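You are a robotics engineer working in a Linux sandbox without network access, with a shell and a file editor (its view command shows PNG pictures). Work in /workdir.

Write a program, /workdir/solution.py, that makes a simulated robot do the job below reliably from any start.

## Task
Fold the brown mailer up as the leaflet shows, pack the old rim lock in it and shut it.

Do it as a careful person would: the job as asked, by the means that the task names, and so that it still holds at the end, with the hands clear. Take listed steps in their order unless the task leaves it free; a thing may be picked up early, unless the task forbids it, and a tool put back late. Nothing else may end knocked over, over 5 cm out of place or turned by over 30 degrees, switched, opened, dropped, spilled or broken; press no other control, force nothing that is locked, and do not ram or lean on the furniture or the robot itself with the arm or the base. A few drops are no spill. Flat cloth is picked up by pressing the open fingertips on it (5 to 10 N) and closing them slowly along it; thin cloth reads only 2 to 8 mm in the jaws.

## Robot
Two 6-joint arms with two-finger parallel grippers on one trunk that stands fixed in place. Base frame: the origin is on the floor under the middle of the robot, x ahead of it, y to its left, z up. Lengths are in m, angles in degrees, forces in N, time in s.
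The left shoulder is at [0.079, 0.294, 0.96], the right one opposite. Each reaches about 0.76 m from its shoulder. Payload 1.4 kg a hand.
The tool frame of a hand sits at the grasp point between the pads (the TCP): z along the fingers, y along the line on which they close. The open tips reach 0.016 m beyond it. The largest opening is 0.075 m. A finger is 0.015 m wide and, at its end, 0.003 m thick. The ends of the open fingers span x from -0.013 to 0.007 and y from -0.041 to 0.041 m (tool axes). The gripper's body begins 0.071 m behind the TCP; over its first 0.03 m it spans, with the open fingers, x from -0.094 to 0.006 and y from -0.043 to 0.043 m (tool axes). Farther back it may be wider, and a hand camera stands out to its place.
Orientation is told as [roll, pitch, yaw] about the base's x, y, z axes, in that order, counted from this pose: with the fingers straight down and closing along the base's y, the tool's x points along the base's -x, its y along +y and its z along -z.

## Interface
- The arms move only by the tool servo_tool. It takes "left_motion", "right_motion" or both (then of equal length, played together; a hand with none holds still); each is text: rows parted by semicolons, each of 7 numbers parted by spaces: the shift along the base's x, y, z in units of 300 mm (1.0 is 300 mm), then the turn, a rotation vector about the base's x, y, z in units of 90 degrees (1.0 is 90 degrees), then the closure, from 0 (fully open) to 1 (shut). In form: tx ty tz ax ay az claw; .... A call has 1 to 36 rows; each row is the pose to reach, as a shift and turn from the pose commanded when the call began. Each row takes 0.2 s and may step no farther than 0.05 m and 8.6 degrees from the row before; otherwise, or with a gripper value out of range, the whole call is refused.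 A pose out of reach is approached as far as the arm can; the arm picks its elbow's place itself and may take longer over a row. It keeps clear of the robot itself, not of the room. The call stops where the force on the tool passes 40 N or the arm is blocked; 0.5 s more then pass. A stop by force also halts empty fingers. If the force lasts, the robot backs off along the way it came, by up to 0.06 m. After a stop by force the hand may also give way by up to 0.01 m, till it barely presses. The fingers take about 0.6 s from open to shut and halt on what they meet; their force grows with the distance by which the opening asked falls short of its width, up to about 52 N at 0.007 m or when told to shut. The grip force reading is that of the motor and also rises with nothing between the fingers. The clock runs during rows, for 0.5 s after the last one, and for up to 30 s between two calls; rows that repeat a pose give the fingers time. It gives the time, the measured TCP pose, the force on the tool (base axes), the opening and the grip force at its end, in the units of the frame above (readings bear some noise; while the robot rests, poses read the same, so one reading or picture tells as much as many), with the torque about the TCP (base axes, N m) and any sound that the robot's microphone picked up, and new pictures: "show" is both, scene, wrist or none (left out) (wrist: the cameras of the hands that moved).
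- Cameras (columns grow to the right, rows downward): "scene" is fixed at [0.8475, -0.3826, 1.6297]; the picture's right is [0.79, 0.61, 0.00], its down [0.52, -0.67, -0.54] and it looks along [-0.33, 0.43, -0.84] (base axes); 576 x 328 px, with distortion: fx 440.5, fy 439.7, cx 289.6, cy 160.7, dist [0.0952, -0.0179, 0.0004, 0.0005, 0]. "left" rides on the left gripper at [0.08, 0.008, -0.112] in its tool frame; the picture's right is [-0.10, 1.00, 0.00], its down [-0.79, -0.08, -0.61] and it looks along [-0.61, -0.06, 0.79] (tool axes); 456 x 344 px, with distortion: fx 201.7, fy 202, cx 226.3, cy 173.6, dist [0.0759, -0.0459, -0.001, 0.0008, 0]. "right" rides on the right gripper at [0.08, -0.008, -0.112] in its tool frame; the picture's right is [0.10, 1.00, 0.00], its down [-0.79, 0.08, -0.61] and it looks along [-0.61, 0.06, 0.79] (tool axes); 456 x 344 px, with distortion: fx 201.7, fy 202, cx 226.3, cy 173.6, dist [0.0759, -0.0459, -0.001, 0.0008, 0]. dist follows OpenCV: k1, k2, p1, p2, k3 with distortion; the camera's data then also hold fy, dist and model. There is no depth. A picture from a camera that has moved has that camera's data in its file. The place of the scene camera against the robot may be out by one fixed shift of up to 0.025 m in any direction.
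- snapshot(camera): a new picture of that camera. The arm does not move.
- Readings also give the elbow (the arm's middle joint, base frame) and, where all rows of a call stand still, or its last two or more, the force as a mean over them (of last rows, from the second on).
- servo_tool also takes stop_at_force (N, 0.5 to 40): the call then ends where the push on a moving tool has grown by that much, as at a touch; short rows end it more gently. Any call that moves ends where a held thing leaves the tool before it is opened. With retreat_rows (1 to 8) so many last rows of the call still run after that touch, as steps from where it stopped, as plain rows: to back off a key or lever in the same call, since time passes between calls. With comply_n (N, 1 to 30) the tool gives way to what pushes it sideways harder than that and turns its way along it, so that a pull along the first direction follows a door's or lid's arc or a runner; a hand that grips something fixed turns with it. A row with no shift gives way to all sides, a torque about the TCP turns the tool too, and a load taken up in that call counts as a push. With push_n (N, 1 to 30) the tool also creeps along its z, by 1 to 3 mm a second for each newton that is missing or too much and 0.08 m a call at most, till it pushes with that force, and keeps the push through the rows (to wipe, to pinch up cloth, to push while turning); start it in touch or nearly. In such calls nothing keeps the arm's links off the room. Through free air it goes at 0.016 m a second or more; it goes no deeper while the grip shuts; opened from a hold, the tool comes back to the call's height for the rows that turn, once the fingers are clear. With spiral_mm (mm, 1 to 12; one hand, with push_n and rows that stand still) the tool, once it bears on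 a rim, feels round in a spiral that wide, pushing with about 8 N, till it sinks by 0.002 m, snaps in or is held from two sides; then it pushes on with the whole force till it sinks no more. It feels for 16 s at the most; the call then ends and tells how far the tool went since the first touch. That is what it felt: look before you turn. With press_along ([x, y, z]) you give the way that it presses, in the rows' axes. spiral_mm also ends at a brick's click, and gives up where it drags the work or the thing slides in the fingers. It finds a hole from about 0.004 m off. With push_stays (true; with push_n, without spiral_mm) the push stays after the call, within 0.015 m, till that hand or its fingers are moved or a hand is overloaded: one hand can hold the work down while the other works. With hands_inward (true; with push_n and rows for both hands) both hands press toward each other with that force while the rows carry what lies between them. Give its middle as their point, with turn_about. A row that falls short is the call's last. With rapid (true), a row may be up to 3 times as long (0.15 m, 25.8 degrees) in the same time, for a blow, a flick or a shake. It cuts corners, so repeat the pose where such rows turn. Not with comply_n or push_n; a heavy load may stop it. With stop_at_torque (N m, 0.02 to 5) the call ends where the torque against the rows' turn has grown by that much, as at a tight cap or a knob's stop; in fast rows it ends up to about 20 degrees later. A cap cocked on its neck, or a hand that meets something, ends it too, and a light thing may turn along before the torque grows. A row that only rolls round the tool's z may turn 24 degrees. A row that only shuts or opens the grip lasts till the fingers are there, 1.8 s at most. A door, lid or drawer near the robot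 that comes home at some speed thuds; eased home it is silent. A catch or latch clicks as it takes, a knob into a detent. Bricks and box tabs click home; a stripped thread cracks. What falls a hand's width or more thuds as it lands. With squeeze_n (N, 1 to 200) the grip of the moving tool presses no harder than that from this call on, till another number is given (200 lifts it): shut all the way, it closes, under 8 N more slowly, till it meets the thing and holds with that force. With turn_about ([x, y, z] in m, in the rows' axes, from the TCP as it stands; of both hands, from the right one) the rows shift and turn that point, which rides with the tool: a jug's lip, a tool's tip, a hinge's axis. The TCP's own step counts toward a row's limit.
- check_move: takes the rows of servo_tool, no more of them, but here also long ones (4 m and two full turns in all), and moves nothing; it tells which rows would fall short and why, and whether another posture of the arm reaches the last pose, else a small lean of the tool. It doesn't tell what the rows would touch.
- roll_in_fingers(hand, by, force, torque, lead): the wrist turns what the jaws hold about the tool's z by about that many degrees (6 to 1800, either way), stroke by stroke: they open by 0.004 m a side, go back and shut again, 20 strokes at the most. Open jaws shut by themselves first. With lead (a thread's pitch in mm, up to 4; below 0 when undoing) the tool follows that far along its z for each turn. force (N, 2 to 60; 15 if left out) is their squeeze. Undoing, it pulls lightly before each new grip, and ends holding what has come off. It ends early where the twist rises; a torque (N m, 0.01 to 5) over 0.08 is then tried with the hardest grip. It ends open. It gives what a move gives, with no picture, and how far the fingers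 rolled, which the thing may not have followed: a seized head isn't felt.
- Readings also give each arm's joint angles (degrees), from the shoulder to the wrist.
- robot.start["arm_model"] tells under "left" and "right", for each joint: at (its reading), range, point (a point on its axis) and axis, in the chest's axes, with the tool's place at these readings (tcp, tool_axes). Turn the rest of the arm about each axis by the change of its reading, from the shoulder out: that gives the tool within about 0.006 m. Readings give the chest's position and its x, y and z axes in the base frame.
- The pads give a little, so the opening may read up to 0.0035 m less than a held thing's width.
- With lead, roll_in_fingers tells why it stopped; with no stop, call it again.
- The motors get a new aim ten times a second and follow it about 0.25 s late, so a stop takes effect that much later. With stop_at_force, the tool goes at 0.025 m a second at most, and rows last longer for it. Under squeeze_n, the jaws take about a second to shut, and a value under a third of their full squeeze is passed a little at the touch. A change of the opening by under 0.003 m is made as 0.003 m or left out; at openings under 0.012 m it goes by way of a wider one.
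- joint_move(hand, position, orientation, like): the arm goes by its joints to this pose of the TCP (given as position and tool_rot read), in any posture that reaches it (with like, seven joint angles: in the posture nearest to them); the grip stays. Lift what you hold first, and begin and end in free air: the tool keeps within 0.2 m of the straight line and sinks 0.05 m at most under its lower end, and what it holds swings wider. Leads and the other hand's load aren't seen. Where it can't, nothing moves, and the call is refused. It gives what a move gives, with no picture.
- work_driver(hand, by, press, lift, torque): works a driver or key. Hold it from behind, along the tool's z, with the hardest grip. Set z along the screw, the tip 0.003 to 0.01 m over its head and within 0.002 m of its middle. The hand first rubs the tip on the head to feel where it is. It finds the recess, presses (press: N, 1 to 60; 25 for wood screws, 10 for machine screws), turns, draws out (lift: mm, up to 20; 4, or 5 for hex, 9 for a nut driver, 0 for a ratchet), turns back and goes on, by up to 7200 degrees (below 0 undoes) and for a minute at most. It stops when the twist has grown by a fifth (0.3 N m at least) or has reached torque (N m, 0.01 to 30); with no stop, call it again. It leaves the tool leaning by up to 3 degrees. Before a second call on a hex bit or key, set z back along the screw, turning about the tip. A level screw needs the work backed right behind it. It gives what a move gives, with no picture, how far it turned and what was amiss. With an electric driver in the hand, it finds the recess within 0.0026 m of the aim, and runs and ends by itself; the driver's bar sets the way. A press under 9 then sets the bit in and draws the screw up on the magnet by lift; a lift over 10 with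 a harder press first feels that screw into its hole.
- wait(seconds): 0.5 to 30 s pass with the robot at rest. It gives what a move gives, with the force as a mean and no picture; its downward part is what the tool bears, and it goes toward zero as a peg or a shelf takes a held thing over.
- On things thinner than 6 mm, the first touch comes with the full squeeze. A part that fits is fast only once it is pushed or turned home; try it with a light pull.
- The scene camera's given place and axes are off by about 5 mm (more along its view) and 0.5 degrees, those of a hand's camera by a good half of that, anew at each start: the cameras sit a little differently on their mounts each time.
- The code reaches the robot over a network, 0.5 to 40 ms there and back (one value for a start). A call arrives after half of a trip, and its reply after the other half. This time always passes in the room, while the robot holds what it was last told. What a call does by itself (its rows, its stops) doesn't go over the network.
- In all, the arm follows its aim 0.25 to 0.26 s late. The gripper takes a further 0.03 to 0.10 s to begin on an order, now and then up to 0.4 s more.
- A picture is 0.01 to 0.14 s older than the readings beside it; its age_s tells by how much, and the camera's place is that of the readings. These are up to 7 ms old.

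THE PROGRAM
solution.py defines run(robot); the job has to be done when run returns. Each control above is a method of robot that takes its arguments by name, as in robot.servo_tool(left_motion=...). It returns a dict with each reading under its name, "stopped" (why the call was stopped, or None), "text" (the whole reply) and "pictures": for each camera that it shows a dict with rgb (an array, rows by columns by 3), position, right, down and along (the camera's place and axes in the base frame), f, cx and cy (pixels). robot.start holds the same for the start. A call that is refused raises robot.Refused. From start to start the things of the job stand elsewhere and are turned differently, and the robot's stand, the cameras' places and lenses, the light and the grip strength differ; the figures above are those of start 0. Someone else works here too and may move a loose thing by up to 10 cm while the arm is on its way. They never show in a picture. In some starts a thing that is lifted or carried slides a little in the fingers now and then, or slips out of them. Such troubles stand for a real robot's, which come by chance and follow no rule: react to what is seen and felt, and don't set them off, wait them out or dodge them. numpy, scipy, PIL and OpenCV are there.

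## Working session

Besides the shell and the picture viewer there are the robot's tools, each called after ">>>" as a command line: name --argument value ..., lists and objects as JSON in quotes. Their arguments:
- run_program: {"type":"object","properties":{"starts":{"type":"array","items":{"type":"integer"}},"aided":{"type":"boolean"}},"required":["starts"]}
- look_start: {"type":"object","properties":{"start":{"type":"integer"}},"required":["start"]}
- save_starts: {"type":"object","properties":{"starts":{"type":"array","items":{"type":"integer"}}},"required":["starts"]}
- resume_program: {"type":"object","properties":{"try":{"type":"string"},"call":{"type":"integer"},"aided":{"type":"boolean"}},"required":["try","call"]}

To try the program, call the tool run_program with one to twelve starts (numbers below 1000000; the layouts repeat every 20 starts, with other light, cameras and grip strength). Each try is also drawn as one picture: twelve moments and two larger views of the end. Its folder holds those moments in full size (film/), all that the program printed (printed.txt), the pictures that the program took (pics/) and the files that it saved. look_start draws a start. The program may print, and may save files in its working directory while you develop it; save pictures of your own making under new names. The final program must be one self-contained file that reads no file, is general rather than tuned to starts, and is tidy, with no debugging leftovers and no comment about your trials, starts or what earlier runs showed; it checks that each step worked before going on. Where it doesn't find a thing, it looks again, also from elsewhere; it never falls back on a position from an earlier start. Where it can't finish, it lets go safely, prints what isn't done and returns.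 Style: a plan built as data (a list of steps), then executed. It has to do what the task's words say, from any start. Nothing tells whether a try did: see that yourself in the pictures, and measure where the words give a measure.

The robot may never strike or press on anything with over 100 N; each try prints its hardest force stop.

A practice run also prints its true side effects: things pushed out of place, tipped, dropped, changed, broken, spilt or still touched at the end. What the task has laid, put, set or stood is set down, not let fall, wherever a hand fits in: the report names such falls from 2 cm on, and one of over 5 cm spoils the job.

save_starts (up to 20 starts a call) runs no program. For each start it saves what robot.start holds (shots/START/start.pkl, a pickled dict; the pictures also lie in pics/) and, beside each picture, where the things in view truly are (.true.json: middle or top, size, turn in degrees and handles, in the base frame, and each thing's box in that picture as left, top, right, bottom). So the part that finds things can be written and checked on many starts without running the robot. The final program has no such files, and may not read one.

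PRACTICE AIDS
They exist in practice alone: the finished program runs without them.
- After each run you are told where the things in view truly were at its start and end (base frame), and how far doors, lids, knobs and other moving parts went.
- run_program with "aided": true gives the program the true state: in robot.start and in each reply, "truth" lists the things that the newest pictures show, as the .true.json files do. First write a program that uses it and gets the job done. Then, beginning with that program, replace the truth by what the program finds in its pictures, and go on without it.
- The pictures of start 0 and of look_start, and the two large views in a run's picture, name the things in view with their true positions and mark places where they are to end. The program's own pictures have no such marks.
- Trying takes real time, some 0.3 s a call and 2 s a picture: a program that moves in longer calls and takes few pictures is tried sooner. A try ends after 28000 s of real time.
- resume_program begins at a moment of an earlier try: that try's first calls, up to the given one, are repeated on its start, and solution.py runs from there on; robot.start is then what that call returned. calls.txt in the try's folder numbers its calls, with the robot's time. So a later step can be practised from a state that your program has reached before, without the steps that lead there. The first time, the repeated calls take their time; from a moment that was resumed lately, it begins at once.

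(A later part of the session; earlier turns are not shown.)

```bash
cd /workdir; cat src/eye.py src/dbg.py; cat b.sh; ls runs | tail -20
```

```text
# ---------------------------------------------------------------- seeing

CAMERAS = ('left', 'right', 'scene')
ERRORS = {'hand': [0.6, 0.6, 0.6, 2, 2.5, 3, 3, 3, 3, 0.35, 0.35, 0.35], 'scene': [1] * 6 + [15] * 3 + [0.6] * 3}
PLAY = {'hand': [0.08, 0.12, 0.12, 0.4, 0.35, 0.35] + [0.4] * 3 + [0.05] * 3, 'scene': [1] * 6 + [0.3] * 3 + [0.02] * 3}


def lattice(*ranges, count=4):
    return np.array(list(itertools.product(*(np.linspace(low, high, count) for low, high in ranges)))) / 1000


def solids(arm, tcp, axes, gap):
    """Clouds of points whose hulls cover an arm: its links first, then its hand."""
    joints = forward(arm, inverse(arm, tcp, axes)[0])[2]
    links = [(joints[k:k + 2, None] + lattice(*[(-42, 42)] * 3, count=2)).reshape(-1, 3) for k in range(4)]
    parts = [lattice((-94, 8), (-62, 62), (-101, -69)), lattice((-85, 0), (-40, 40), (-215, -101))]
    parts += [np.vstack([lattice((-7, 8), (gap / 2 - 1, gap / 2 + 4), (17, 17)),
                         lattice((-94, 8), (gap / 2 - 1, gap / 2 + 27), (-71, -71))]) * (1, s, 1) for s in (1, -1)]
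    return links + [tcp + part @ axes.T for part in [lattice((0, 110), (-22, 22), (-145, -97))] + parts]


def sample(layer, pixels, outside=np.nan):
    flat = np.nan_to_num(pixels, nan=-9).astype(np.float32).reshape(-1, 2)
    rows = np.vstack([flat, np.zeros((-len(flat) % 1000, 2), np.float32)]).reshape(-1, 1000, 2)
    return cv2.remap(layer, rows, None, cv2.INTER_LINEAR, borderValue=outside).ravel()[:len(flat)].reshape(pixels.shape[:-1])


def axes_of(picture):
    return Rotation.from_matrix(np.column_stack([picture['right'], picture['down'], picture['along']])).as_matrix()


class View:
    """One picture, where its camera stood, and what its pixels look like."""

    def __init__(self, camera, picture, mount, errors):
        self.camera, self.picture, self.mount = camera, picture, mount
        self.kind, self.play = 'hand' if mount else 'scene', np.zeros(12)
        if mount:
            tool = axes_of(picture) @ mount[1].T
            self.joints = inverse(camera, picture['position'] - tool @ mount[0], tool)[0]
        self.stand = self.corrected(errors)
        rgb = cv2.GaussianBlur(picture['rgb'].astype(np.float32), (0, 0), 0.7)
        red, blue, self.light = rgb[..., 0], rgb[..., 2], rgb.max(-1)
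        brown = (red - blue) / (red + blue + 30)
        cast = np.median(np.append(brown[(self.light > 70) & (brown < 0.17)], 0.06))
        self.warm = red * (1 - cast) - blue * (1 + cast)
        self.brown = np.clip((self.warm / (red + blue + 30) - 0.05) / 0.12, 0, 1)
        self.hidden = np.zeros(red.shape, np.uint8)

    def corrected(self, errors):
        """The camera's place and axes, given the errors of the arm's six joints and of the camera's mount."""
        errors, place, axes = errors + self.play, np.array(self.picture['position']), axes_of(self.picture)
        if self.mount:
            tcp, tool = forward(self.camera, self.joints + errors[:6])[:2]
            place, axes = tcp + tool @ self.mount[0], tool @ self.mount[1]
        return place + axes @ errors[6:9] / 1000, axes @ turn(errors[9:])

    def project(self, points, stand=None):
        place, axes = stand or self.stand
        lens, local = self.picture, (points - place) @ axes
        flat = local[..., :2] / np.where(local[..., 2:] > 0.015, local[..., 2:], np.nan)
        (x, y), (k1, k2, p1, p2, k3) = np.moveaxis(flat, -1, 0), lens['dist']
        r = np.minimum(x * x + y * y, 2.2)
        scale = 1 + r * (k1 + r * (k2 + r * k3)) + 2 * (p1 * y + p2 * x)
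        return np.stack([lens['f'] * (x * scale + p2 * r) + lens['cx'], lens['fy'] * (y * scale + p1 * r) + lens['cy']], -1)

    def hulls(self, clouds):
        mask = np.zeros_like(self.hidden)
        for pixels in map(self.project, clouds):
            pixels = np.clip(pixels[np.isfinite(pixels[:, 0])], -9999, 9999)
            if len(pixels) > 2:
                cv2.fillConvexPoly(mask, cv2.convexHull(pixels.round().astype(np.int32)), 1)
        return mask

    def outline(self, faces):
        mask = np.zeros_like(self.hidden)
        for pixels in map(self.project, faces):
            if np.isfinite(pixels).all():
                cv2.fillPoly(mask, [(16 * np.clip(pixels, -9999, 9999)).round().astype(np.int32)], 1, shift=4)
        return mask

    def layer(self, look, screens=()):
        """How much each pixel looks 'brown', 'grey', 'white' or like 'iron', from 0 to 1; not a number where hidden.

        The lock's iron is told from a shadow by the bright specks on it."""
        hidden = self.hidden | cv2.dilate(self.outline(screens), np.ones((7, 7), np.uint8))
        layer = {'brown': self.brown, 'grey': 1 - self.brown, 'white': (self.shade() + 0.3) / 0.8 * (1 - self.brown)}.get(look)
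        if look == 'iron':
            solid = cv2.morphologyEx(self.shade(), cv2.MORPH_OPEN, cv2.getStructuringElement(cv2.MORPH_ELLIPSE, (11, 11)))
            specks = np.clip(self.shade() - solid - 0.3, 0, 0.4) * (solid < -0.4) * (hidden == 0)
            layer = -solid / 1.7 * np.minimum(200 * cv2.GaussianBlur(specks, (0, 0), 11), 1)
        return np.where(hidden, np.nan, np.clip(layer, 0, 1)).astype(np.float32)

    def shade(self):
        """The logarithm of each pixel's brightness against that of the table."""
        usual = np.median(np.append(self.light[(self.brown < 0.3) & (self.hidden == 0) & (self.light > 60)], 110))
        return np.log((self.light + 5) / (usual + 5)).astype(np.float32)

    def evidence(self, edge, leaflet, target):
        """For each pixel, the area in square mm that speaks for card being there (above 0) or against it."""
        (place, axes), lens = self.stand, self.picture
        y, x = np.indices(self.hidden.shape)
        rays = np.dstack([(x - lens['cx']) / lens['f'], (y - lens['cy']) / lens['fy'], np.ones(x.shape)]) @ axes.T
        spots = place[:2] + rays[..., :2] * (TABLE - place[2]) / np.minimum(rays[..., 2:], -0.05)
        plain = (np.abs(spots @ edge[:2] - edge[2] - 0.3) < 0.29) & (self.outline(leaflet.shown()) == 0)
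        weights = np.where(self.brown > 0.5, plain, -1.0 * (self.shade() > -0.7)) * (self.hidden == 0)
        return (weights * (1000 * math.dist(place, target) / lens['f']) ** 2).astype(np.float32)

    def silhouette(self, rims, faces):
        """The edge points that should show against the background: their indices, pixels and outward normals."""
        at, along, out, off = np.moveaxis(self.project(rims), 1, 0)
        normal = (along - at)[:, ::-1] * (1, -1)
        normal /= np.linalg.norm(normal, axis=1, keepdims=True) + 1e-9
        normal *= np.sign(((out - at) * normal).sum(1, keepdims=True))
        at = at + normal * np.abs(((off - at) * normal).sum(1, keepdims=True)) * CARD / 2
        probes = at[:, None] + normal[:, None] * [[-3], [2], [4]]
        covered, hidden = (sample(mask.astype(np.float32), probes, 1) for mask in (self.outline(faces), self.hidden))
        shown = np.flatnonzero((covered[:, 1:].max(1) < 0.3) & (covered[:, 0] > 0.5) & (hidden.max(1) < 0.1))
        return shown, at[shown], normal[shown]

    def shift(self, at, normal, most=36):
        """The shift in pixels that lays these edge points best onto the card's outline."""
        steps, layer = np.arange(-most, most + 1, 3), self.layer('brown')
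        shifts = np.stack(np.meshgrid(steps, steps), -1).reshape(-1, 1, 2)
        contrast = sample(layer, at + shifts - 4 * normal) - sample(layer, at + shifts + 4 * normal)
        return shifts[np.argmax(np.nansum(contrast, 1) - 0.02 * np.abs(shifts).sum((1, 2)))]

    def edges(self, at, normal, reach):
        """How far along each normal the card ends, in pixels; not a number where it is not seen to."""
        steps = np.arange(-reach - 2.5, reach + 2.6, 0.5)
        line = at[:, None] + normal[:, None] * steps[:, None]
        warm, brown, steps = sample(self.warm, line), sample(self.layer('brown'), line), steps[5:-5]
        drop = np.nan_to_num(np.maximum(warm[:, 3:-7] - warm[:, 7:-3], 0) * (brown[:, :-10] - brown[:, 10:] > 0.55))
        peak = steps[np.argmax(drop * (1 - 0.5 * (steps / reach) ** 2), 1)]
        weight = drop ** 3 * (np.abs(steps - peak[:, None]) < 1.6)
        return np.where(weight.any(1), weight @ steps / (weight.sum(1) + 1e-9), np.nan)


def contrast(layers, pairs, poses, most=1.0):
    """For each pose, by how much the inner points of the pairs stand out from the outer ones, on average."""
    total, count = np.zeros(len(poses)), np.zeros(len(poses))
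    for (view, layer), first in itertools.product(layers, range(0, len(poses), 2000)):
        some = slice(first, first + 2000)
        values = sample(layer, view.project(placed(pairs.reshape(-1, 3), poses[some])))
        steps = np.clip(values[:, ::2] - values[:, 1::2], -most, most) / most
        total[some] += np.nansum(steps, 1)
        count[some] += np.isfinite(steps).sum(1)
    return total / (count + len(pairs) / 2)


def search(views, look, thing, centre, spans, step, allowed=None, screens=()):
    """The pose within `spans` of `centre` where a thing's outline fits the pictures best, and how well."""
    layers, size = [(view, view.layer(look, screens)) for view in views], np.abs(thing.pairs(0)[..., :2]).max()
    steps = np.array([step, step, np.degrees(1.3 * step / size)])
    while True:
        lines = [np.linspace(-span, span, 2 * math.ceil(span / one) + 1) for span, one in zip(spans, steps)]
        poses = centre + np.stack(np.meshgrid(*lines), -1).reshape(-1, 3)
        poses = poses[allowed(poses)] if allowed and allowed(poses).any() else poses
        scores = contrast(layers, thing.pairs(max(900 * steps[0], 4), 3 if len(poses) > 3000 else 1), poses,
                          0.3 if look == 'iron' else 1)
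        centre, spans, steps = poses[scores.argmax()], 1.2 * steps, steps / 2.5
        if steps[0] < 0.0008:
            return centre, scores.max()


def cover(views, look, thing, screens=()):
    """For each picture that shows enough of a thing, how much its silhouette has its look."""
    values = [view.layer(look, screens)[view.outline(thing.shown()) > 0] for view in views]
    return [np.nanmean(some) for some in values if np.isfinite(some).sum() > max(60, len(some) / 3)]


def agreement(maps, thing):
    """The area of card in the thing's silhouettes, less the area there that is plainly not card."""
    faces = thing.shown()
    return sum(float(cv2.sumElems(weights * view.outline(faces))[0]) for view, weights in maps)


def scan(maps, thing, name, angles):
    """Sets a crease to the angle that agrees best with the pictures, favouring the angle that it has."""
    usual, scores = thing[name], []
    for angle in (usual, *angles):
        thing[name] = angle
        scores.append(agreement(maps, thing) - 5 * abs(angle - usual))
    thing[name] = (usual, *angles)[np.argmax(scores)]


def table_edge(views, near):
    """The table's edge between the robot and a point on the table, as its inward normal and its offset."""
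    layers, angle, gap = [(view, view.layer('grey')) for view in views], np.degrees(np.arctan2(near[1], near[0])), 0.13
    for turns, gaps, inset in ((80, 0.17, 0.012), (5, 0.016, 0.005), (1, 0.004, 0.003)):
        angles, gaps = (a.ravel() for a in np.meshgrid(angle + turns * np.linspace(-1, 1, 41), gap + gaps * np.linspace(-1, 1, 29)))
        pairs = np.array([[(s * inset, along, TABLE) for s in (1, -1)] for along in np.linspace(-0.3, 0.35, 60)])
        best = contrast(layers, pairs, np.column_stack([near[:2] - gaps[:, None] * np.transpose(cs(angles)), angles])).argmax()
        angle, gap = angles[best], gaps[best]
    return np.array([*cs(angle), near[:2] @ cs(angle) - gap])


class Eyes:
    """Takes pictures and fits the mailer to them, along with the errors of the arms and of the cameras."""

    def __init__(self, arms):
        self.arms, self.errors, self.mounts = arms, np.zeros((3, 12)), {}
        self.sureness = np.diag(np.ravel([ERRORS['hand'], ERRORS['hand'], ERRORS['scene']]) ** -2.0)
        for arm in SIDE:
            (tcp, axes), picture = arms.reading(arm), arms.robot.start['pictures'][arm]
            self.mounts[arm] = axes.T @ (picture['position'] - tcp), axes.T @ axes_of(picture)

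    def view(self, camera, picture=None):
        picture = picture or self.arms.robot.snapshot(camera=camera)['pictures'][camera]
        view = View(camera, picture, self.mounts.get(camera), self.errors[CAMERAS.index(camera)])
        clouds = [lattice((-60, 155), (-430, 430), (803, 857), count=6)]
        for arm in SIDE:
            if arm != camera:
                clouds += solids(arm, *self.arms.pose(arm), self.arms.width(arm))
            else:
                tool = view.stand[1] @ view.mount[1].T
                clouds += solids(arm, view.stand[0] - tool @ view.mount[0], tool, self.arms.width(arm))[5:]
        view.hidden = cv2.dilate(view.hulls(clouds), np.ones((9, 9), np.uint8))
        return view

    def fit(self, views, thing, doubt, reaches=(12, 9, 6, 4, 3, 3), rough=(), learn=False):
        """Refines the thing's state, each part by about its `doubt`. Tells how much of the outline each view shows."""
        size, prior = len(thing.state), np.r_[thing.state, self.errors.ravel(), np.zeros(12 * len(views))]
        sureness = np.diag(np.r_[doubt, np.ones(36), np.ravel([PLAY[view.kind] for view in views])] ** -2.0)
        sureness[size:size + 36, size:size + 36] = self.sureness
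        guess = prior + np.r_[np.zeros(size + 36), np.ravel([view.play for view in views])]
        for reach in reaches:
            rows = self.linearise(views, thing, guess, reach, rough if reach == reaches[0] else ())
            slopes, misses = (np.concatenate(parts) for parts in zip(*rows))
            slopes, misses, step = slopes[np.isfinite(misses)], misses[np.isfinite(misses)], np.zeros(len(guess))
            for scale in (reach, reach / 2, reach / 4, reach / 4):
                weighted = slopes.T / (1 + ((misses - slopes @ step) / scale) ** 2) / max(reach / 2.5, 1.5) ** 2
                total = weighted @ slopes + sureness
                step = np.linalg.solve(total, weighted @ misses + sureness @ (prior - guess))
            guess = guess + step
        thing.state = guess[:size]
        if learn:
            self.errors = guess[size:size + 36].reshape(3, 12)
            self.sureness = np.linalg.inv(np.linalg.inv(total)[size:size + 36, size:size + 36])
            self.arms.offset.update(zip(SIDE, self.errors[:2, :6]))
        return np.array([((np.abs(misses - slopes @ step) < 1.5).sum(), len(misses)) for slopes, misses in rows])

    def linearise(self, views, thing, guess, reach, rough):
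        """For each view: how its edge points move with each unknown, and how far they are from the card's edge."""
        size, rows = len(thing.state), []
        rims, faces = np.concatenate(thing.parts(thing.rims, guess[:size])), thing.parts(thing.faces, guess[:size])
        centres = [some[:, 0] for some in thing.rims]
        nudged = np.array([np.concatenate(thing.parts(centres, guess[:size] + nudge)) for nudge in 0.1 * np.eye(size)])
        for k, view in enumerate(views):
            shared, own = size + 12 * CAMERAS.index(view.camera), size + 36 + 12 * k
            errors, view.play = guess[shared:shared + 12], guess[own:own + 12]
            view.stand = view.corrected(errors)
            shown, at, normal = view.silhouette(rims, faces)
            slopes, misses = np.zeros((len(shown), len(guess))), np.zeros(0)
            if len(shown):
                moved = [*view.project(nudged[:, shown])] + [view.project(rims[shown, 0], view.corrected(errors + nudge))
                                                            for nudge in 0.1 * np.eye(12)]
                moved = np.nan_to_num(((moved - view.project(rims[shown, 0])) * normal).sum(-1).T) / 0.1
                slopes[:, :size] = moved[:, :size]
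                slopes[:, shared:shared + 12] = slopes[:, own:own + 12] = moved[:, size:]
                shift = view.shift(at, normal) if view in rough else np.zeros(2)
                misses = view.edges(at + shift, normal, reach) + (normal * shift).sum(1)
            rows.append((slopes, misses))
        return rows


import pickle, os, time, traceback
TN={'front':'front wall','back':'back wall','lid':'lid','tuck':'tuck flap'}
for sd in SIDE: TN.update({sd+' '+a:sd+' '+b for a,b in (('front ear','front ear'),('back ear','back ear'),('outer','outer wall'),('top','wall top'),('inner','inner wall'),('wing','lid wing'))})
AB={k:({'base':'tilt'}.get(k,k[:2]) if ' ' not in k else ''.join(w[0] for w in k.split())) for k in list(TN)+['base']}
class Spy:
    def __init__(s,robot,n=0): s.r=robot; s.n=n; s.start=robot.start; s.Refused=robot.Refused; s.T={}; s.t=0; s.note(robot.start)
    def note(s,r):
        s.now={t['name'].replace('brown mailer ',''):t for t in r.get('truth',[])}; s.T.update(s.now); s.t=r.get('time',s.t)
    def __getattr__(s,name):
        def f(**k):
            s.n+=1; r=getattr(s.r,name)(**k); s.note(r); return r
        return f
def fv(x): return '('+' '.join('%.0f'%y for y in np.round(x)+0)+')'
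def out(*a,f='out.txt'): print(*a,file=open(f,'a'))
def patch(J):
    R=J.robot; A=J.arms; J.log=[]
    def tp():
        m=R.T.get('brown mailer'); return np.array([*m['centre'][:2],m['yaw']]) if m else J.mailer.pose
    def ta():
        a={k:R.now[n]['now'] for k,n in TN.items() if n in R.now and 'now' in R.now[n]}
        if 'brown mailer' in R.now: a['base']=R.now['brown mailer'].get('tilt',0)
        return a
    def both_out(*a): out(*a); out(*a,f='trace.txt')
    J.out=both_out; prev={}
    send=A.send
    def send2(o,l,k):
        try: return send(o,l,k)
        finally:
            p=tp(); M=spin(2,-p[2]); c=np.array([*p[:2]*1000,0]); a=ta(); ch={k:v for k,v in a.items() if abs(v-prev.get(k,0))>=2}; prev.update(ch)
            s='  %d t%.0f box%s'%(R.n,R.t,fv(p*[1000,1000,1]))
            for h in o:
                w=A.where(h); s+=' |%s%s e%s w%.0f'%(h[0],fv(M@(w.at-c)),fv(M@(w.at-A.aim[h].at)),A.width(h))
            lk=R.now.get('old rim lock')
            if lk and math.dist(lk['centre'],prev.get('lk',(0,0,0)))>.004: prev['lk']=lk['centre']; both_out('    %d lock at'%R.n,fv(np.array(lk['centre'])*1000),lk['yaw'])
            s+=' '+' '.join('%s=%.0f'%(AB[k],v) for k,v in ch.items()); out(s,f='trace.txt')
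            for line in A.last['text'].split('\n'):
                if 'heard' in line or 'stopped' in line or 'out of reach' in line: both_out('    %d'%R.n,line[:130])
    A.send=send2
    go=A.go
    def go2(paths,**k):
        paths={h:[w] if isinstance(w,Way) else list(w) for h,w in paths.items()}
        if not FINE or len(paths)<2: return go(paths,**k)
        for i in range(max(map(len,paths.values()))): go({h:w[min(i,len(w)-1)] for h,w in paths.items()},**k)
    A.go=go2
    def wrap_(name,after):
        fn=getattr(J,name)
        def g(*a,**k):
            r=fn(*a,**k); after(r,*a,**k); return r
        setattr(J,name,g)
    view=J.eyes.view; seen=[]
    def view2(c,p=None):
        v=view(c,p); v.call=R.n if p is None else 0; seen.append(v); return v
    J.eyes.view=view2
    def shot(views,tag):
        ims=[]
        for v in views:
            im=np.clip((v.picture['rgb']/255.)**.8*255,0,255).astype(np.uint8); im[v.hidden>0]=im[v.hidden>0]*[.8,.8,.8]+[0,0,30]
            for t,c in zip((J.mailer,J.lock,J.leaflet),((0,255,0),(0,255,255),(255,0,255))):
                for f in t.shown():
                    p=v.project(f)
                    if np.isfinite(p).all(): cv2.polylines(im,[(16*p.clip(-9999,9999)).astype(np.int32)],True,c,1,cv2.LINE_AA,4)
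            ims.append(cv2.copyMakeBorder(im,0,344-im.shape[0],0,0,0))
        os.makedirs('looks',exist_ok=True); cv2.imwrite('looks/%04d%s.jpg'%(R.n,tag),np.hstack(ims)[...,::-1])
    look=J.look
    def look2(*a,**k):
        rec=dict(before=J.mailer.state.copy(),errors=J.eyes.errors.copy(),sureness=J.eyes.sureness.copy(),a=[list(x) for x in a],k=k,last={k:v for k,v in A.last.items() if k not in('pictures','text')},edge=J.edge,leaflet=J.leaflet.state.copy(),lock=J.lock.state.copy()); del seen[:]
        try: return look(*a,**k)
        finally:
            p=tp(); e=J.mailer.pose-p; an=ta(); rec.update(after=J.mailer.state.copy(),calls=[(v.camera,v.call) for v in seen],true=p,angles=an); J.log.append(rec); shot(seen,'')
            bad=' '.join('%s %.0f/%.0f'%(AB[k],J.mailer[k],v) for k,v in an.items() if abs(J.mailer[k]-v)>8)
            err=np.r_[(spin(2,-p[2])@e)[:2]*1000,wrap(e[2])]; line='   look %d err%s cov%.2f %s'%(R.n,fv(err),np.median(cover(seen,'brown',J.mailer) or [1]),bad)
            (both_out if bad or abs(err).max()>4.5 else lambda x:out(x,f='trace.txt'))(line)
    J.look=look2
    def lock_err(r,views,*a):
        t=R.T.get('old rim lock'); shot(views[-3:],'L')
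        both_out('   lock %d %s cov%.2f'%(R.n,r,max(cover(views,'iron',J.lock,J.leaflet.shown()+J.mailer.shown()[1:]),default=0)),fv(np.r_[(J.lock.pose[:2]-t['centre'][:2])*1000,(J.lock.pose[2]-t['yaw']+90)%180-90]) if t else '')
    wrap_('spot_lock',lock_err); wrap_('stroke',lambda r,*a:out('   stroke miss %.0f'%r,f='trace.txt'))
    wrap_('carry',lambda r,o,route,end:both_out(' carried %s %d to%s miss%s'%('+'.join(h+fv(x.ways[-1].at) for h,x in o.items()),len(route),fv(end*[1000,1000,1]),fv(np.r_[(tp()-end)[:2]*1000,wrap(tp()[2]-end[2])]))))
    wrap_('station',lambda r,steps:both_out(' > %s: %s m%.0f opt %d/%s'%(r[0].name,r[1],r[0].rank(J,J.mailer.pose[None])[0,1],r[0].work.index(r[2]),r[3] and r[0].hold.index(r[3]))))
    wrap_('survey',lambda r:both_out('survey t%.0f'%R.t,J.edge.round(3),J.leaflet.pose.round(2),'\n',J.eyes.errors.round(1).tolist()))
    att=J.attempt
    def att2(plan,steps,again):
        pickle.dump(dict(n=R.n,arms={k:getattr(A,k) for k in('offset','heading','command','clicks','adrift')},aim={h:a.__dict__ for h,a in A.aim.items()},eyes={k:getattr(J.eyes,k) for k in('errors','sureness','mounts')},things=[t.state for t in(J.mailer,J.lock,J.leaflet)],edge=J.edge,packed=J.packed,start=R.start,T=R.T),open('m%d.pkl'%R.n,'wb'))
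        both_out('MARK %d t%.0f stage %d'%(R.n,R.t,steps[0].stage)); pickle.dump(J.log,open('log.pkl','wb'))
        J.count=getattr(J,'count',0)+1
        if R.t>LIMIT or steps[0].stage>UPTO or J.count>COUNT: raise KeyboardInterrupt
        try: att(plan,steps,again)
        except Trouble as e: both_out('TROUBLE %d'%R.n,e); raise
    J.attempt=att2
def run(robot):
    spy=Spy(robot); d=None
    for f in STATES:
        x=pickle.load(open(f,'rb'))
        if np.allclose(x['start']['chest position'],robot.start['chest position'],atol=1) and len(STATES)==1: d=x
    if d: spy.start=dict(robot.start,pictures=d['start']['pictures']); spy.n=d['n']; spy.T={**d['T'],**spy.T}
    J=Job(spy); t0=time.time()
    if d:
        J.arms.__dict__.update(d['arms']); J.arms.aim={h:Way(**a) for h,a in d['aim'].items()}; J.eyes.__dict__.update(d['eyes']); J.edge=d['edge']; J.packed=d['packed']
        for t,st in zip((J.mailer,J.lock,J.leaflet),d['things']): t.state=st
    patch(J)
    try:
        if not d: J.survey()
        J.work_off(PLAN)
    except Trouble as e: J.out('TROUBLE',e)
    except KeyboardInterrupt: pass
    except Exception: J.out('\n'.join(traceback.format_exc().split('\n')[-8:]))
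    pickle.dump(J.log,open('log.pkl','wb'))
    J.out('END t%.0f real%.0f'%(spy.t,time.time()-t0),[s.name for s in PLAN if not s.is_done(J)][:2])
#!/bin/bash
# b.sh final | b.sh UPTO [state]
cd /workdir; cat src/core.py src/rig.py src/card.py src/eye.py src/plan.py src/moves.py src/job.py > solution.py
if [ "$1" != final ]; then cat src/dbg.py >> solution.py; echo "UPTO=${1:-10}; LIMIT=${LIMIT:-1500}; FINE=${FINE:-0}; COUNT=${COUNT:-99}; STATES=[$([ -n "$2" ] && echo "'$(ls -d /workdir/runs/$2*)/m$3.pkl'")]" >> solution.py; fi
python -m py_compile solution.py
055_start3
056_start3
057_start3
058_start3
059_start3
060_start3
061_start3
062_start18
063_start3
063_start9
064_start3
065_start0
065_start2
065_start3
065_start9
066_start2
067_start0
067_start2
067_start3
067_start9
```

```bash
cd /workdir; cat runs/067_start2/trace.txt | cut -c1-200; ls runs/067_start2; sed -n 1,400p runs/067_start2/calls.txt | cut -c1-260 | tail -5; grep -n "^  \(5[6-9]\|6[0-3]\|9[0-3]\) " runs/067_start9/trace.txt | cut -c1-200
```

```text
   lock 0 True cov0.59 (8 -3 -2)
    1 lock at (532 282 750) 160.0
  1 t10 box(259 288 -19) |l(-17 -12 232) e(1 -1 2) w75 
  2 t17 box(259 288 -19) |r(15 -110 183) e(0 0 1) w75 
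   look 5 err(4 -1 0) cov0.99 
  6 t25 box(259 288 -19) |l(-74 108 129) e(-1 -1 -1) w75 
  7 t32 box(259 288 -19) |r(-106 -152 209) e(1 -1 -2) w75 
   look 10 err(3 0 0) cov1.00 
  11 t37 box(259 288 -19) |l(-29 44 238) e(-2 0 3) w75 
  12 t39 box(259 288 -19) |r(-57 -162 145) e(-179 -54 -94) w75 
    12 right hand out of reach, approached as far as the arm can: row 5 (row 5: the arm would meet the robot's body; short by 0.008 m and
  13 t40 box(259 288 -19) |r(-57 -162 145) e(-179 -54 -94) w75 
    13 right hand out of reach, approached as far as the arm can: row 1 (row 1: the arm would meet the robot's body; short by 0.019 m and
TROUBLE a pose was out of reach
END t40 real41 ['break the back crease', 'raise the front wall']
calls.txt
film
film.png
log.pkl
looks
out.txt
pics
printed.txt
solution.py
trace.txt
9 32.6 s snapshot
10 32.6 s snapshot
11 37.0 s servo_tool
12 39.0 s servo_tool
13 39.7 s servo_tool
44:  56 t108 box(342 244 43) |r(4 -6 93) e(-2 -2 0) w0 
46:  60 t111 box(342 244 43) |r(4 -5 15) e(-2 -2 0) w0 
47:  61 t113 box(342 244 43) |r(1 -6 3) e(-5 -3 0) w0 
48:  62 t116 box(350 222 32) |l(15 155 9) e(-24 8 6) w0 |r(5 -8 9) e(9 0 6) w0 
51:  63 t116 box(350 222 32) |l(18 154 7) e(3 -1 -2) w0 
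69:  90 t159 box(349 221 32) |r(7 -3 17) e(0 0 2) w0 
70:  91 t161 box(349 221 32) |r(5 -6 3) e(-3 -2 0) w0 
71:  92 t164 box(333 221 28) |l(7 160 7) e(-36 4 4) w0 |r(-6 1 10) e(23 -11 7) w0 
74:  93 t165 box(333 221 28) |l(9 158 6) e(2 -1 -1) w0 
```

```bash
cd /workdir; cat lib.py | head -60; cat kin.py; cat off.py; ls dev
```

```text
import util,time,pickle,sys
from util import truth,start,save,grid
for f in ('core','rig','card','eye','plan','moves','job'): exec(compile(open('/workdir/src/%s.py'%f).read(),'/workdir/src/%s.py'%f,'exec'))
class R:
    def __init__(s,st): s.start=st
def draw(view,things=(),edge=None,cols=((0,255,0),(0,255,255),(255,0,255))):
    im=view.picture['rgb'].copy(); im[view.hidden>0]=im[view.hidden>0]*[.6,.6,.6]+[0,0,50]
    for t,c in zip(things,cols):
        for f in t.shown():
            p=view.project(f)
            if np.isfinite(p).all(): cv2.polylines(im,[(16*p.clip(-9999,9999)).astype(np.int32)],True,c,1,cv2.LINE_AA,4)
    if edge is not None:
        P=np.array([[*(edge[:2]*edge[2]+t*np.array([-edge[1],edge[0]])),TABLE] for t in np.arange(-.8,.8,.02)])
        for p in view.project(P):
            if np.isfinite(p).all() and abs(p).max()<999: cv2.circle(im,tuple(p.round().astype(int).tolist()),1,(255,0,0),-1)
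    return im
# kinematic mock of the whole job over layouts
from lib import *
from scipy.spatial.transform import Rotation as Rot
R0=np.diag([-1.,1.,-1.])
class Mock:
    class Refused(Exception): pass
    def __init__(s,i): s.start=start(i); s.cur=dict(s.start); s.calls=0; s.hold=0.002
    def servo_tool(s,**k):
        r=dict(s.cur); r['stopped']=None; r['text']=''; s.calls+=1
        for h in('left','right'):
            if h+'_motion' in k:
                A=np.array([[float(x) for x in row.split()] for row in k[h+'_motion'].split(';')]); assert len(A)<=36
                D=np.vstack([np.zeros(7),A]); assert np.linalg.norm(np.diff(D[:,:3],axis=0),axis=1).max()*.3<=.05
                Q=Rot.from_rotvec(D[:,3:6]*np.pi/2); assert np.degrees((Q[1:]*Q[:-1].inv()).magnitude()).max()<=8.6
                r[h+'_position']=np.array(r[h+'_position'])+A[-1,:3]*.3; r[h+'_tool_rot']=(Q[-1]*Rot.from_euler('xyz',r[h+'_tool_rot'],degrees=True)).as_euler('xyz',degrees=True); r[h+'_width']=max(.075*(1-A[-1,6]),s.hold); n=len(A)
        r['time']+=n*.2+.5; s.cur=r; return r
LAY=pickle.load(open('layouts.pkl','rb'))
LOCKS={0:(.684,-.074,-79),1:(.599,.351,-3),2:(.532,.282,160),3:(.588,-.172,35),4:(.548,-.125,168),5:(.527,-.156,-155),6:(.625,-.109,-138),7:(.539,-.122,-48),8:(.545,.376,-109),9:(.599,.306,164),10:(.535,-.128,63),11:(.64,-.132,96),12:(.513,-.032,-102),13:(.537,-.188,-57),14:(.609,-.003,-24),15:(.59,.274,-154),16:(.563,.015,61),17:(.524,.013,-128),18:(.569,-.189,-48),19:(.607,-.176,1)}
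class K(Job):
    def survey(s):
        m=truth(s.i)['brown mailer']; s.mailer.pose=(*m['centre'][:2],m['yaw']); s.edge,s.leaflet.pose=LAY[s.i]; s.lock.pose=LOCKS[s.i]; s.o=[]; s.looks=0; s.warn=[]
        for arm in SIDE: s.perch(arm)
        go=s.arms.go
        def go2(paths,**k):
            for h,w in paths.items():
                w=[w] if isinstance(w,Way) else w; m=room(h,[a.slack() for a in w],(0,0,0))[0]; o=s.arms.aim[OTHER[h]]
                c=arms_apart(*(stack(w),(o.tcp,o.axes))[::SIDE[h]]).min()
                if m<-2: s.o.append('!m%.0f'%m)
                if c<-3: s.o.append('!c%.0f'%c)
            go(paths,**k)
        s.arms.go=go2; s.arms.settle=lambda arm:None; s.arms.track=lambda paths,within=0,**k:(go2(paths,**k),0)[1]; s.eyes.view=lambda *a:None
    def look(s,*a,**k): s.looks+=1; return []
    def find_lock(s): pass
    def spot_lock(s,*a): return True
    def carry(s,o,route,end):
        s.o.append('[%s%d %.0f %.0f %.0f]'%(''.join(a[0] for a in o),len(route),*(end*[100,100,1])[:2],wrap(end[2]))); Job.carry(s,o,route,end)
    def station(s,steps):
        r=Job.station(s,steps); s.o.append('%d%s%.0f'%(r[0].stage,r[1][0],r[0].rank(s,s.mailer.pose[None])[0,1])); s.robot.hold=.056 if isinstance(r[0],Pack) else .002; return r
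    def pack(s,*a): Job.pack(s,*a); s.robot.hold=.002
    def let_go(s): s.o.append('LETGO'); raise KeyError
for st in PLAN:
    if st.play is Job.pack: st.play=K.pack
rt=Planner.route
def rt2(s,*a):
    r=rt(s,*a)
    if r[1]<5: J.o.append('!r%.0f'%r[1])
    return r
Planner.route=rt2
if __name__=='__main__':
  for i in map(int,sys.argv[1:]):
    t=time.time(); J=K(Mock(i%20)); J.i=i%20; LOCKS[0]=(.712,.02,-80) if i==20 else LOCKS[0]; J.eyes.view=lambda *a:None; J.survey()
    if i>=20: pass
    try: J.work_off(PLAN)
    except KeyError: pass
    print(i,' '.join(J.o),'| t%.0f cpu%.0f calls%d looks%d'%(J.robot.cur['time'],time.time()-t,J.robot.calls,J.looks),flush=True)
from lib import *
import glob,json
from PIL import Image
class Run:
    def __init__(s,d):
        s.d=glob.glob('/workdir/runs/'+d+'*')[0]; s.L=pickle.load(open(s.d+'/log.pkl','rb')); s.st=pickle.load(open(sorted(glob.glob(s.d+'/m*.pkl'))[0],'rb'))['start']
        s.J=Job(R(s.st)); calls=[int(l.split()[0]) for l in open(s.d+'/calls.txt') if 'snapshot' in l]
        s.f=dict(zip(calls,sorted([f[:-4] for f in glob.glob(s.d+'/pics/*.png') if '/000_' not in f],key=lambda f:int(f.split('/')[-1].split('_')[0]))))
    def pic(s,cam,call):
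        f=s.f[call]; assert f.endswith(cam),(f,cam,call); p=dict(s.st['pictures'][cam]); j=json.load(open(f+'.json')); p.update({k:j[k] for k in('position','right','down','along') if k in j}); p['rgb']=np.array(Image.open(f+'.png').convert('RGB')); return p
    def at(s,rec,state='after'):
        J=s.J; J.arms.last=rec['last']; J.eyes.errors=rec['errors']; J.eyes.sureness=rec['sureness']; J.arms.offset.update(zip(SIDE,rec['errors'][:2,:6])); J.edge=rec['edge']
        J.mailer.state=rec[state].copy(); J.lock.state=rec['lock'].copy(); J.leaflet.state=rec['leaflet'].copy()
        return [J.eyes.view(c,s.pic(c,n)) for c,n in rec['calls']]
base.py
card.py
core.py
dbg.py
e1.py
e10.py
e11.py
e12.py
e13.py
e14.py
e15.py
e16.py
e17.py
e18.py
e19.py
e2.py
e20.py
e21.py
e22.py
e23.py
e24.py
e25.py
e26.py
e3.py
e4.py
e5.py
e6.py
e7.py
e8.py
e9.py
kin.py
lib0.py
lib1.py
moves.py
plan.py
rig.py
```

```bash
cd /workdir; awk '$1>=128 && $1<=167 || /stroke/ && !s++' runs/067_start0/trace.txt | grep -v "^MARK\|^ carried\|^ >\|look\|lock" | cut -c1-170 | head -42; echo; awk '$1>=176 && $1<=215' runs/067_start3/trace.txt | grep -v "^MARK\|^ carried\|^ >\|look\|lock" | cut -c1-170 | head -40
```

```text
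   stroke miss 5
  128 t220 box(413 -58 -31) |l(-18 194 36) e(12 29 22) w0 
  129 t221 box(413 -62 -31) |l(-12 155 65) e(22 21 45) w0 |r(21 32 4) e(3 4 1) w0 ba=25 li=27 tilt=2
  130 t222 box(407 -73 -27) |l(-14 157 54) e(11 9 34) w0 tilt=0
  131 t223 box(407 -76 -27) |l(-16 160 52) e(10 9 32) w0 
  132 t224 box(407 -76 -27) |l(-14 161 53) e(12 9 33) w0 ba=23
  133 t225 box(407 -76 -27) |l(-14 161 53) e(12 9 33) w0 
  134 t226 box(406 -79 -26) |l(-20 155 56) e(5 11 24) w0 |r(25 52 4) e(5 7 1) w0 
  135 t226 box(406 -80 -26) |l(-22 152 55) e(4 7 23) w0 
  136 t227 box(406 -80 -26) |l(-23 151 55) e(3 6 22) w0 
  137 t228 box(406 -81 -26) |l(-23 152 54) e(4 6 22) w0 
  138 t229 box(406 -81 -26) |l(-23 152 54) e(4 6 22) w0 
  139 t230 box(406 -82 -26) |l(-25 141 61) e(5 9 22) w0 |r(26 58 7) e(7 10 4) w0 ba=26 li=32
  140 t231 box(406 -82 -25) |l(-24 141 60) e(4 8 21) w0 
  141 t231 box(406 -83 -25) |l(-24 141 60) e(4 8 21) w0 
  142 t232 box(406 -83 -25) |l(-24 141 60) e(4 8 21) w0 
  143 t233 box(406 -83 -25) |l(-24 141 60) e(4 8 21) w0 
  144 t234 box(407 -86 -24) |l(-26 136 60) e(5 16 21) w0 |r(26 61 8) e(8 11 5) w0 ba=22 li=41
  145 t235 box(407 -88 -24) |l(-28 134 58) e(3 13 20) w0 ba=20 li=44
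  146 t236 box(407 -88 -24) |l(-29 133 58) e(3 12 20) w0 
  147 t236 box(407 -88 -24) |l(-29 133 58) e(3 11 19) w0 
  148 t237 box(407 -88 -24) |l(-29 133 58) e(3 12 19) w0 
  149 t238 box(408 -93 -23) |l(-32 137 52) e(3 23 18) w0 |r(24 66 8) e(9 10 5) w0 ba=17 li=48 tilt=3
  150 t239 box(407 -96 -22) |l(-30 136 50) e(3 18 17) w0 li=51
  151 t240 box(407 -96 -22) |l(-30 136 50) e(4 18 17) w0 
  152 t240 box(407 -97 -22) |l(-30 137 50) e(3 18 17) w0 
  153 t241 box(407 -97 -22) |l(-30 137 50) e(3 18 17) w0 
  154 t242 box(406 -104 -21) |l(-30 147 38) e(6 29 15) w0 |r(24 72 5) e(10 5 2) w0 li=56 tu=3 tilt=12
  155 t243 box(404 -109 -21) |l(-31 147 36) e(5 25 12) w0 
  156 t244 box(404 -110 -21) |l(-32 148 36) e(4 24 12) w0 
  157 t244 box(404 -110 -21) |l(-32 147 36) e(4 23 12) w0 
  158 t245 box(404 -110 -21) |l(-32 147 36) e(4 23 12) w0 
  160 t262 box(403 -111 -21) |l(19 272 244) e(24 34 34) w0 |r(19 73 3) e(4 -1 0) w0 li=29 tu=1 tilt=16
  161 t264 box(403 -113 -21) |r(78 154 77) e(61 79 74) w0 tilt=1
  162 t264 box(403 -113 -21) |r(79 154 77) e(61 80 74) w0 
  163 t266 box(403 -113 -21) |r(69 145 163) e(61 85 76) w0 
  164 t269 box(403 -113 -21) |l(-65 290 229) e(24 33 30) w75 
  166 t273 box(403 -113 -21) |r(-56 130 266) e(58 88 75) w75 

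  176 t296 box(361 -114 -39) |l(39 157 61) e(17 39 47) w0 |r(28 -22 -1) e(1 -6 -4) w0 ba=33 li=11 tu=4
  177 t296 box(361 -115 -39) |l(41 161 57) e(20 41 43) w0 ba=31
  178 t297 box(361 -115 -39) |l(41 161 57) e(20 41 43) w0 
  179 t298 box(361 -115 -39) |l(41 161 57) e(20 42 43) w0 
  180 t299 box(361 -115 -39) |l(41 161 57) e(20 42 43) w0 
  181 t300 box(361 -117 -40) |l(36 73 64) e(16 -13 44) w0 |r(27 -22 -1) e(1 -9 -4) w0 ba=60 li=40 tu=-1
  182 t301 box(361 -117 -40) |l(29 86 35) e(9 0 15) w0 ba=44 li=30
  183 t302 box(361 -117 -40) |l(28 87 34) e(9 0 14) w0 li=32
  184 t303 box(361 -117 -40) |l(18 83 20) e(-2 -4 0) w0 ba=41 li=34
  185 t304 box(361 -117 -40) |l(14 82 16) e(-6 -4 -4) w0 
  186 t304 box(361 -117 -40) |l(10 70 19) e(-10 -5 -14) w0 |r(27 -22 -1) e(1 -9 -4) w0 ba=49 li=30
  187 t305 box(361 -117 -40) |l(11 69 20) e(-10 -6 -12) w0 ba=52 li=28
  188 t306 box(361 -117 -40) |l(11 70 22) e(-9 -5 -11) w0 
  189 t307 box(361 -117 -40) |l(12 70 22) e(-8 -5 -10) w0 
  190 t307 box(361 -117 -40) |l(13 70 25) e(-7 -5 -8) w0 ba=54
  191 t308 box(361 -117 -40) |l(15 65 28) e(-6 5 -11) w0 |r(27 -22 -1) e(1 -8 -4) w0 ba=60
  192 t309 box(361 -117 -40) |l(15 64 28) e(-6 4 -11) w0 
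  193 t310 box(361 -117 -40) |l(15 64 29) e(-6 4 -10) w0 
  194 t311 box(361 -117 -40) |l(16 63 30) e(-5 3 -9) w0 ba=62
  195 t312 box(361 -117 -40) |l(18 62 32) e(-3 2 -7) w0 ba=66
  196 t312 box(361 -117 -40) |l(23 58 29) e(1 15 -10) w0 |r(27 -22 -1) e(1 -8 -4) w0 ba=68
  197 t313 box(361 -117 -40) |l(23 54 31) e(1 11 -8) w0 ba=78
  198 t314 box(361 -117 -40) |l(23 48 32) e(1 4 -7) w0 ba=92
  199 t315 box(361 -117 -40) |l(23 25 57) e(1 -19 19) w0 ba=112
  200 t315 box(361 -117 -40) |l(23 23 58) e(1 -20 19) w0 
  201 t316 box(361 -117 -40) |l(22 21 55) e(0 -11 22) w0 |r(27 -22 -1) e(1 -8 -4) w0 ba=115 li=25
  202 t317 box(361 -117 -40) |l(23 21 54) e(0 -10 21) w0 
  203 t318 box(361 -117 -40) |l(23 22 53) e(1 -10 20) w0 
  204 t319 box(361 -117 -40) |l(27 25 50) e(4 -6 17) w0 
  205 t319 box(361 -117 -40) |l(33 38 30) e(11 7 -3) w0 
  206 t320 box(361 -117 -40) |l(29 50 3) e(6 28 -21) w0 |r(27 -22 -1) e(2 -9 -4) w0 ba=75
  207 t321 box(361 -117 -40) |l(29 48 4) e(6 26 -20) w0 
  208 t322 box(361 -117 -40) |l(29 47 5) e(6 25 -19) w0 
  209 t323 box(361 -117 -40) |l(29 46 6) e(6 24 -18) w0 
  210 t323 box(361 -117 -40) |l(29 45 6) e(6 23 -18) w0 
  212 t340 box(360 -117 -40) |l(16 138 209) e(-1 -1 -1) w0 |r(28 -22 -1) e(1 -10 -4) w0 ba=64
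  213 t341 box(360 -117 -40) |r(27 -20 2) e(-1 2 4) w0 
  214 t342 box(360 -117 -40) |r(27 -20 2) e(-1 2 3) w0 
  215 t344 box(359 -117 -40) |r(36 -36 84) e(-1 1 1) w0 
```

```bash
cd /workdir; awk '$1>=300 && $1<=327' runs/067_start3/trace.txt | grep -v "^MARK\|^ carried\|^ >\|look\|lock" | cut -c1-150 ; echo; awk '$1>=233 && $1<=268' runs/067_start0/trace.txt | grep -v "^MARK\|^ carried\|^ >\|look\|lock" | cut -c1-150 | awk 'NR%2==0 || /ba=/'; grep -n "ba=" runs/065_start3/trace.txt | cut -c1-150 | head -24
```

```text
  300 t491 box(395 75 -159) |r(29 78 25) e(-1 -2 5) w0 
  301 t492 box(395 75 -159) |r(32 80 22) e(2 -1 1) w0 
  302 t492 box(395 75 -159) |r(36 64 29) e(6 -6 -3) w0 |l(-26 -23 -1) e(4 -4 -4) w0 
  303 t493 box(395 75 -159) |r(36 65 30) e(6 -4 -2) w0 
  304 t494 box(395 75 -159) |r(34 67 31) e(4 -3 -2) w0 
  305 t495 box(395 75 -159) |r(34 67 31) e(3 -3 -1) w0 
  306 t495 box(395 75 -159) |r(31 69 33) e(0 -1 0) w0 
  307 t496 box(395 75 -159) |r(31 56 37) e(0 1 -2) w0 |l(-26 -23 -1) e(3 -4 -4) w0 ba=81
  308 t497 box(395 75 -159) |r(32 42 34) e(1 4 -4) w0 |l(-26 -23 -1) e(3 -4 -4) w0 ba=101
  309 t498 box(395 75 -159) |r(33 40 35) e(2 2 -4) w0 ba=105
  310 t499 box(395 75 -159) |r(32 39 35) e(1 1 -3) w0 
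  311 t500 box(395 75 -159) |r(30 38 36) e(0 0 -2) w0 
  312 t500 box(395 75 -159) |r(31 32 32) e(0 6 -1) w0 |l(-26 -23 -1) e(4 -4 -4) w0 ba=118 li=16
  313 t501 box(395 75 -159) |r(31 31 32) e(0 5 -1) w0 
  314 t502 box(395 75 -159) |r(31 30 32) e(0 4 -1) w0 ba=120 li=13
  315 t503 box(395 75 -159) |r(31 29 31) e(0 3 -2) w0 ba=122 li=10
  316 t504 box(395 75 -159) |r(31 29 31) e(0 3 -2) w0 
  317 t504 box(395 75 -159) |r(31 23 26) e(0 7 2) w0 |l(-26 -23 -1) e(3 -5 -4) w0 ba=134 li=-8
  318 t505 box(395 75 -159) |r(31 22 25) e(0 6 1) w0 lbe=-2 rbe=-2
  319 t506 box(395 75 -159) |r(31 22 25) e(0 5 1) w0 ba=137 li=-11
  320 t507 box(395 75 -159) |r(31 21 25) e(0 4 1) w0 lbe=-6 rbe=-6
  321 t508 box(395 75 -159) |r(31 20 25) e(0 4 1) w0 li=-13
  323 t525 box(395 75 -159) |r(29 134 208) e(0 2 -2) w0 |l(-26 -24 -2) e(4 -6 -5) w0 ba=82 li=-2 lbe=-1 rbe=-1
  324 t528 box(395 75 -159) |r(181 79 276) e(-1 0 1) w75 
  325 t529 box(395 75 -159) |l(-28 -21 4) e(-2 4 6) w0 
  326 t530 box(395 75 -159) |l(-31 -19 92) e(-1 0 -1) w0 
  327 t533 box(395 75 -159) |l(38 -72 176) e(-1 0 3) w75 

  234 t384 box(354 164 -159) |r(28 123 13) e(2 -1 -1) w0 |l(31 -17 1) e(1 -3 -2) w0 
  236 t386 box(354 164 -159) |r(21 76 35) e(-5 -13 15) w0 
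  238 t388 box(354 164 -159) |r(26 86 25) e(0 -3 5) w0 
  240 t389 box(354 164 -159) |r(31 72 31) e(5 -6 -1) w0 |l(30 -16 1) e(1 -2 -2) w0 
  242 t391 box(354 164 -159) |r(26 72 35) e(0 -5 3) w0 
  244 t392 box(354 164 -159) |r(27 76 34) e(0 -1 2) w0 
  245 t393 box(354 164 -159) |r(31 62 37) e(4 0 -2) w0 |l(30 -16 1) e(1 -2 -2) w0 ba=77
  246 t394 box(354 164 -159) |r(30 62 37) e(4 0 -2) w0 
  248 t396 box(354 164 -159) |r(30 49 32) e(3 3 -7) w0 |l(30 -16 1) e(1 -2 -2) w0 ba=99
  250 t397 box(354 164 -159) |r(26 46 35) e(-1 0 -4) w0 ba=103
  252 t399 box(354 164 -159) |r(27 45 36) e(0 -1 -3) w0 
  253 t400 box(354 164 -159) |r(26 45 25) e(-1 11 -8) w0 |l(31 -16 1) e(1 -2 -2) w0 ba=110 li=31
  254 t400 box(354 164 -159) |r(23 43 28) e(-4 9 -5) w0 lbe=6
  255 t401 box(354 164 -159) |r(23 40 31) e(-4 6 -2) w0 ba=114 li=26
  256 t402 box(354 164 -159) |r(24 39 30) e(-3 6 -3) w0 
  258 t404 box(354 164 -159) |r(24 33 26) e(-3 9 2) w0 |l(30 -17 1) e(1 -3 -2) w0 ba=130 li=0 lbe=1
  259 t404 box(354 164 -159) |r(24 31 24) e(-3 7 0) w0 ba=134 li=-8
  260 t405 box(354 164 -159) |r(24 30 25) e(-3 6 1) w0 
  262 t406 box(354 164 -159) |r(25 30 25) e(-3 5 1) w0 
  264 t423 box(354 164 -159) |r(26 141 207) e(1 0 -3) w0 |l(31 -17 1) e(1 -3 -2) w0 ba=80 li=3
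  265 t426 box(354 164 -159) |r(121 135 294) e(1 1 0) w75 
  267 t429 box(354 164 -159) |l(30 -14 95) e(0 0 2) w0 fr=-16 lo=-4 tilt=5
91:  118 t211 box(352 -104 -40) |r(31 -118 51) e(0 1 1) w0 |l(-35 62 3) e(-1 3 0) w0 ba=12 tilt=12
128:  163 t282 box(355 -104 -37) |l(25 12 30) e(-3 -121 -180) w0 |r(27 -21 0) e(-2 -3 -3) w0 ba=141 li=-14 lbe=-12 rbe=-12 rw=-2
129:  164 t291 box(355 -107 -37) |l(30 9 31) e(4 -126 -179) w0 |r(23 -18 4) e(-4 -2 1) w0 ba=149 li=-27 lbe=-46 rbe=-46
134:  167 t294 box(351 -107 -35) |l(5 29 91) e(-13 0 -17) w0 ba=114 li=-18 lbe=-38 rbe=-38
137:  170 t297 box(340 -123 -36) |r(34 -15 84) e(0 -1 -3) w0 ba=101
138:  171 t300 box(335 -126 -34) |l(-94 149 112) e(-13 -2 -15) w75 ba=91
148:  187 t338 box(338 -123 -34) |r(-27 -50 13) e(0 5 -2) w2 fr=88 ba=86
186:  231 t410 box(453 13 -98) |l(-26 -54 12) e(0 3 -3) w2 fr=88 ba=84
192:  239 t423 box(453 13 -98) |r(61 27 18) e(-1 2 2) w0 |l(-25 -55 11) e(0 3 -4) w2 ba=79 rbe=139
235:  291 t507 box(451 11 -82) |l(20 -59 17) e(-2 0 -1) w75 fr=61 ba=81 tilt=0
250:  310 t536 box(455 12 -83) |l(-71 19 17) e(2 0 1) w0 |r(25 -52 13) e(-1 2 -2) w2 ba=84 lbe=125
251:  311 t537 box(455 12 -83) |l(-62 26 18) e(3 1 2) w0 |r(25 -52 13) e(-1 2 -2) w2 ba=80 lbe=145
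301:  371 t641 box(466 19 -83) |r(88 -13 7) e(23 -12 -13) w52 |l(-46 -55 11) e(-5 -2 -4) w2 ba=85 rfe=77 rbe=70 ro=16
308:  378 t656 box(467 4 -86) |r(109 1 98) e(13 5 -3) w0 fr=87 ba=83 lo=1 rfe=82 rbe=82 rt=43 ri=22 tilt=1
```

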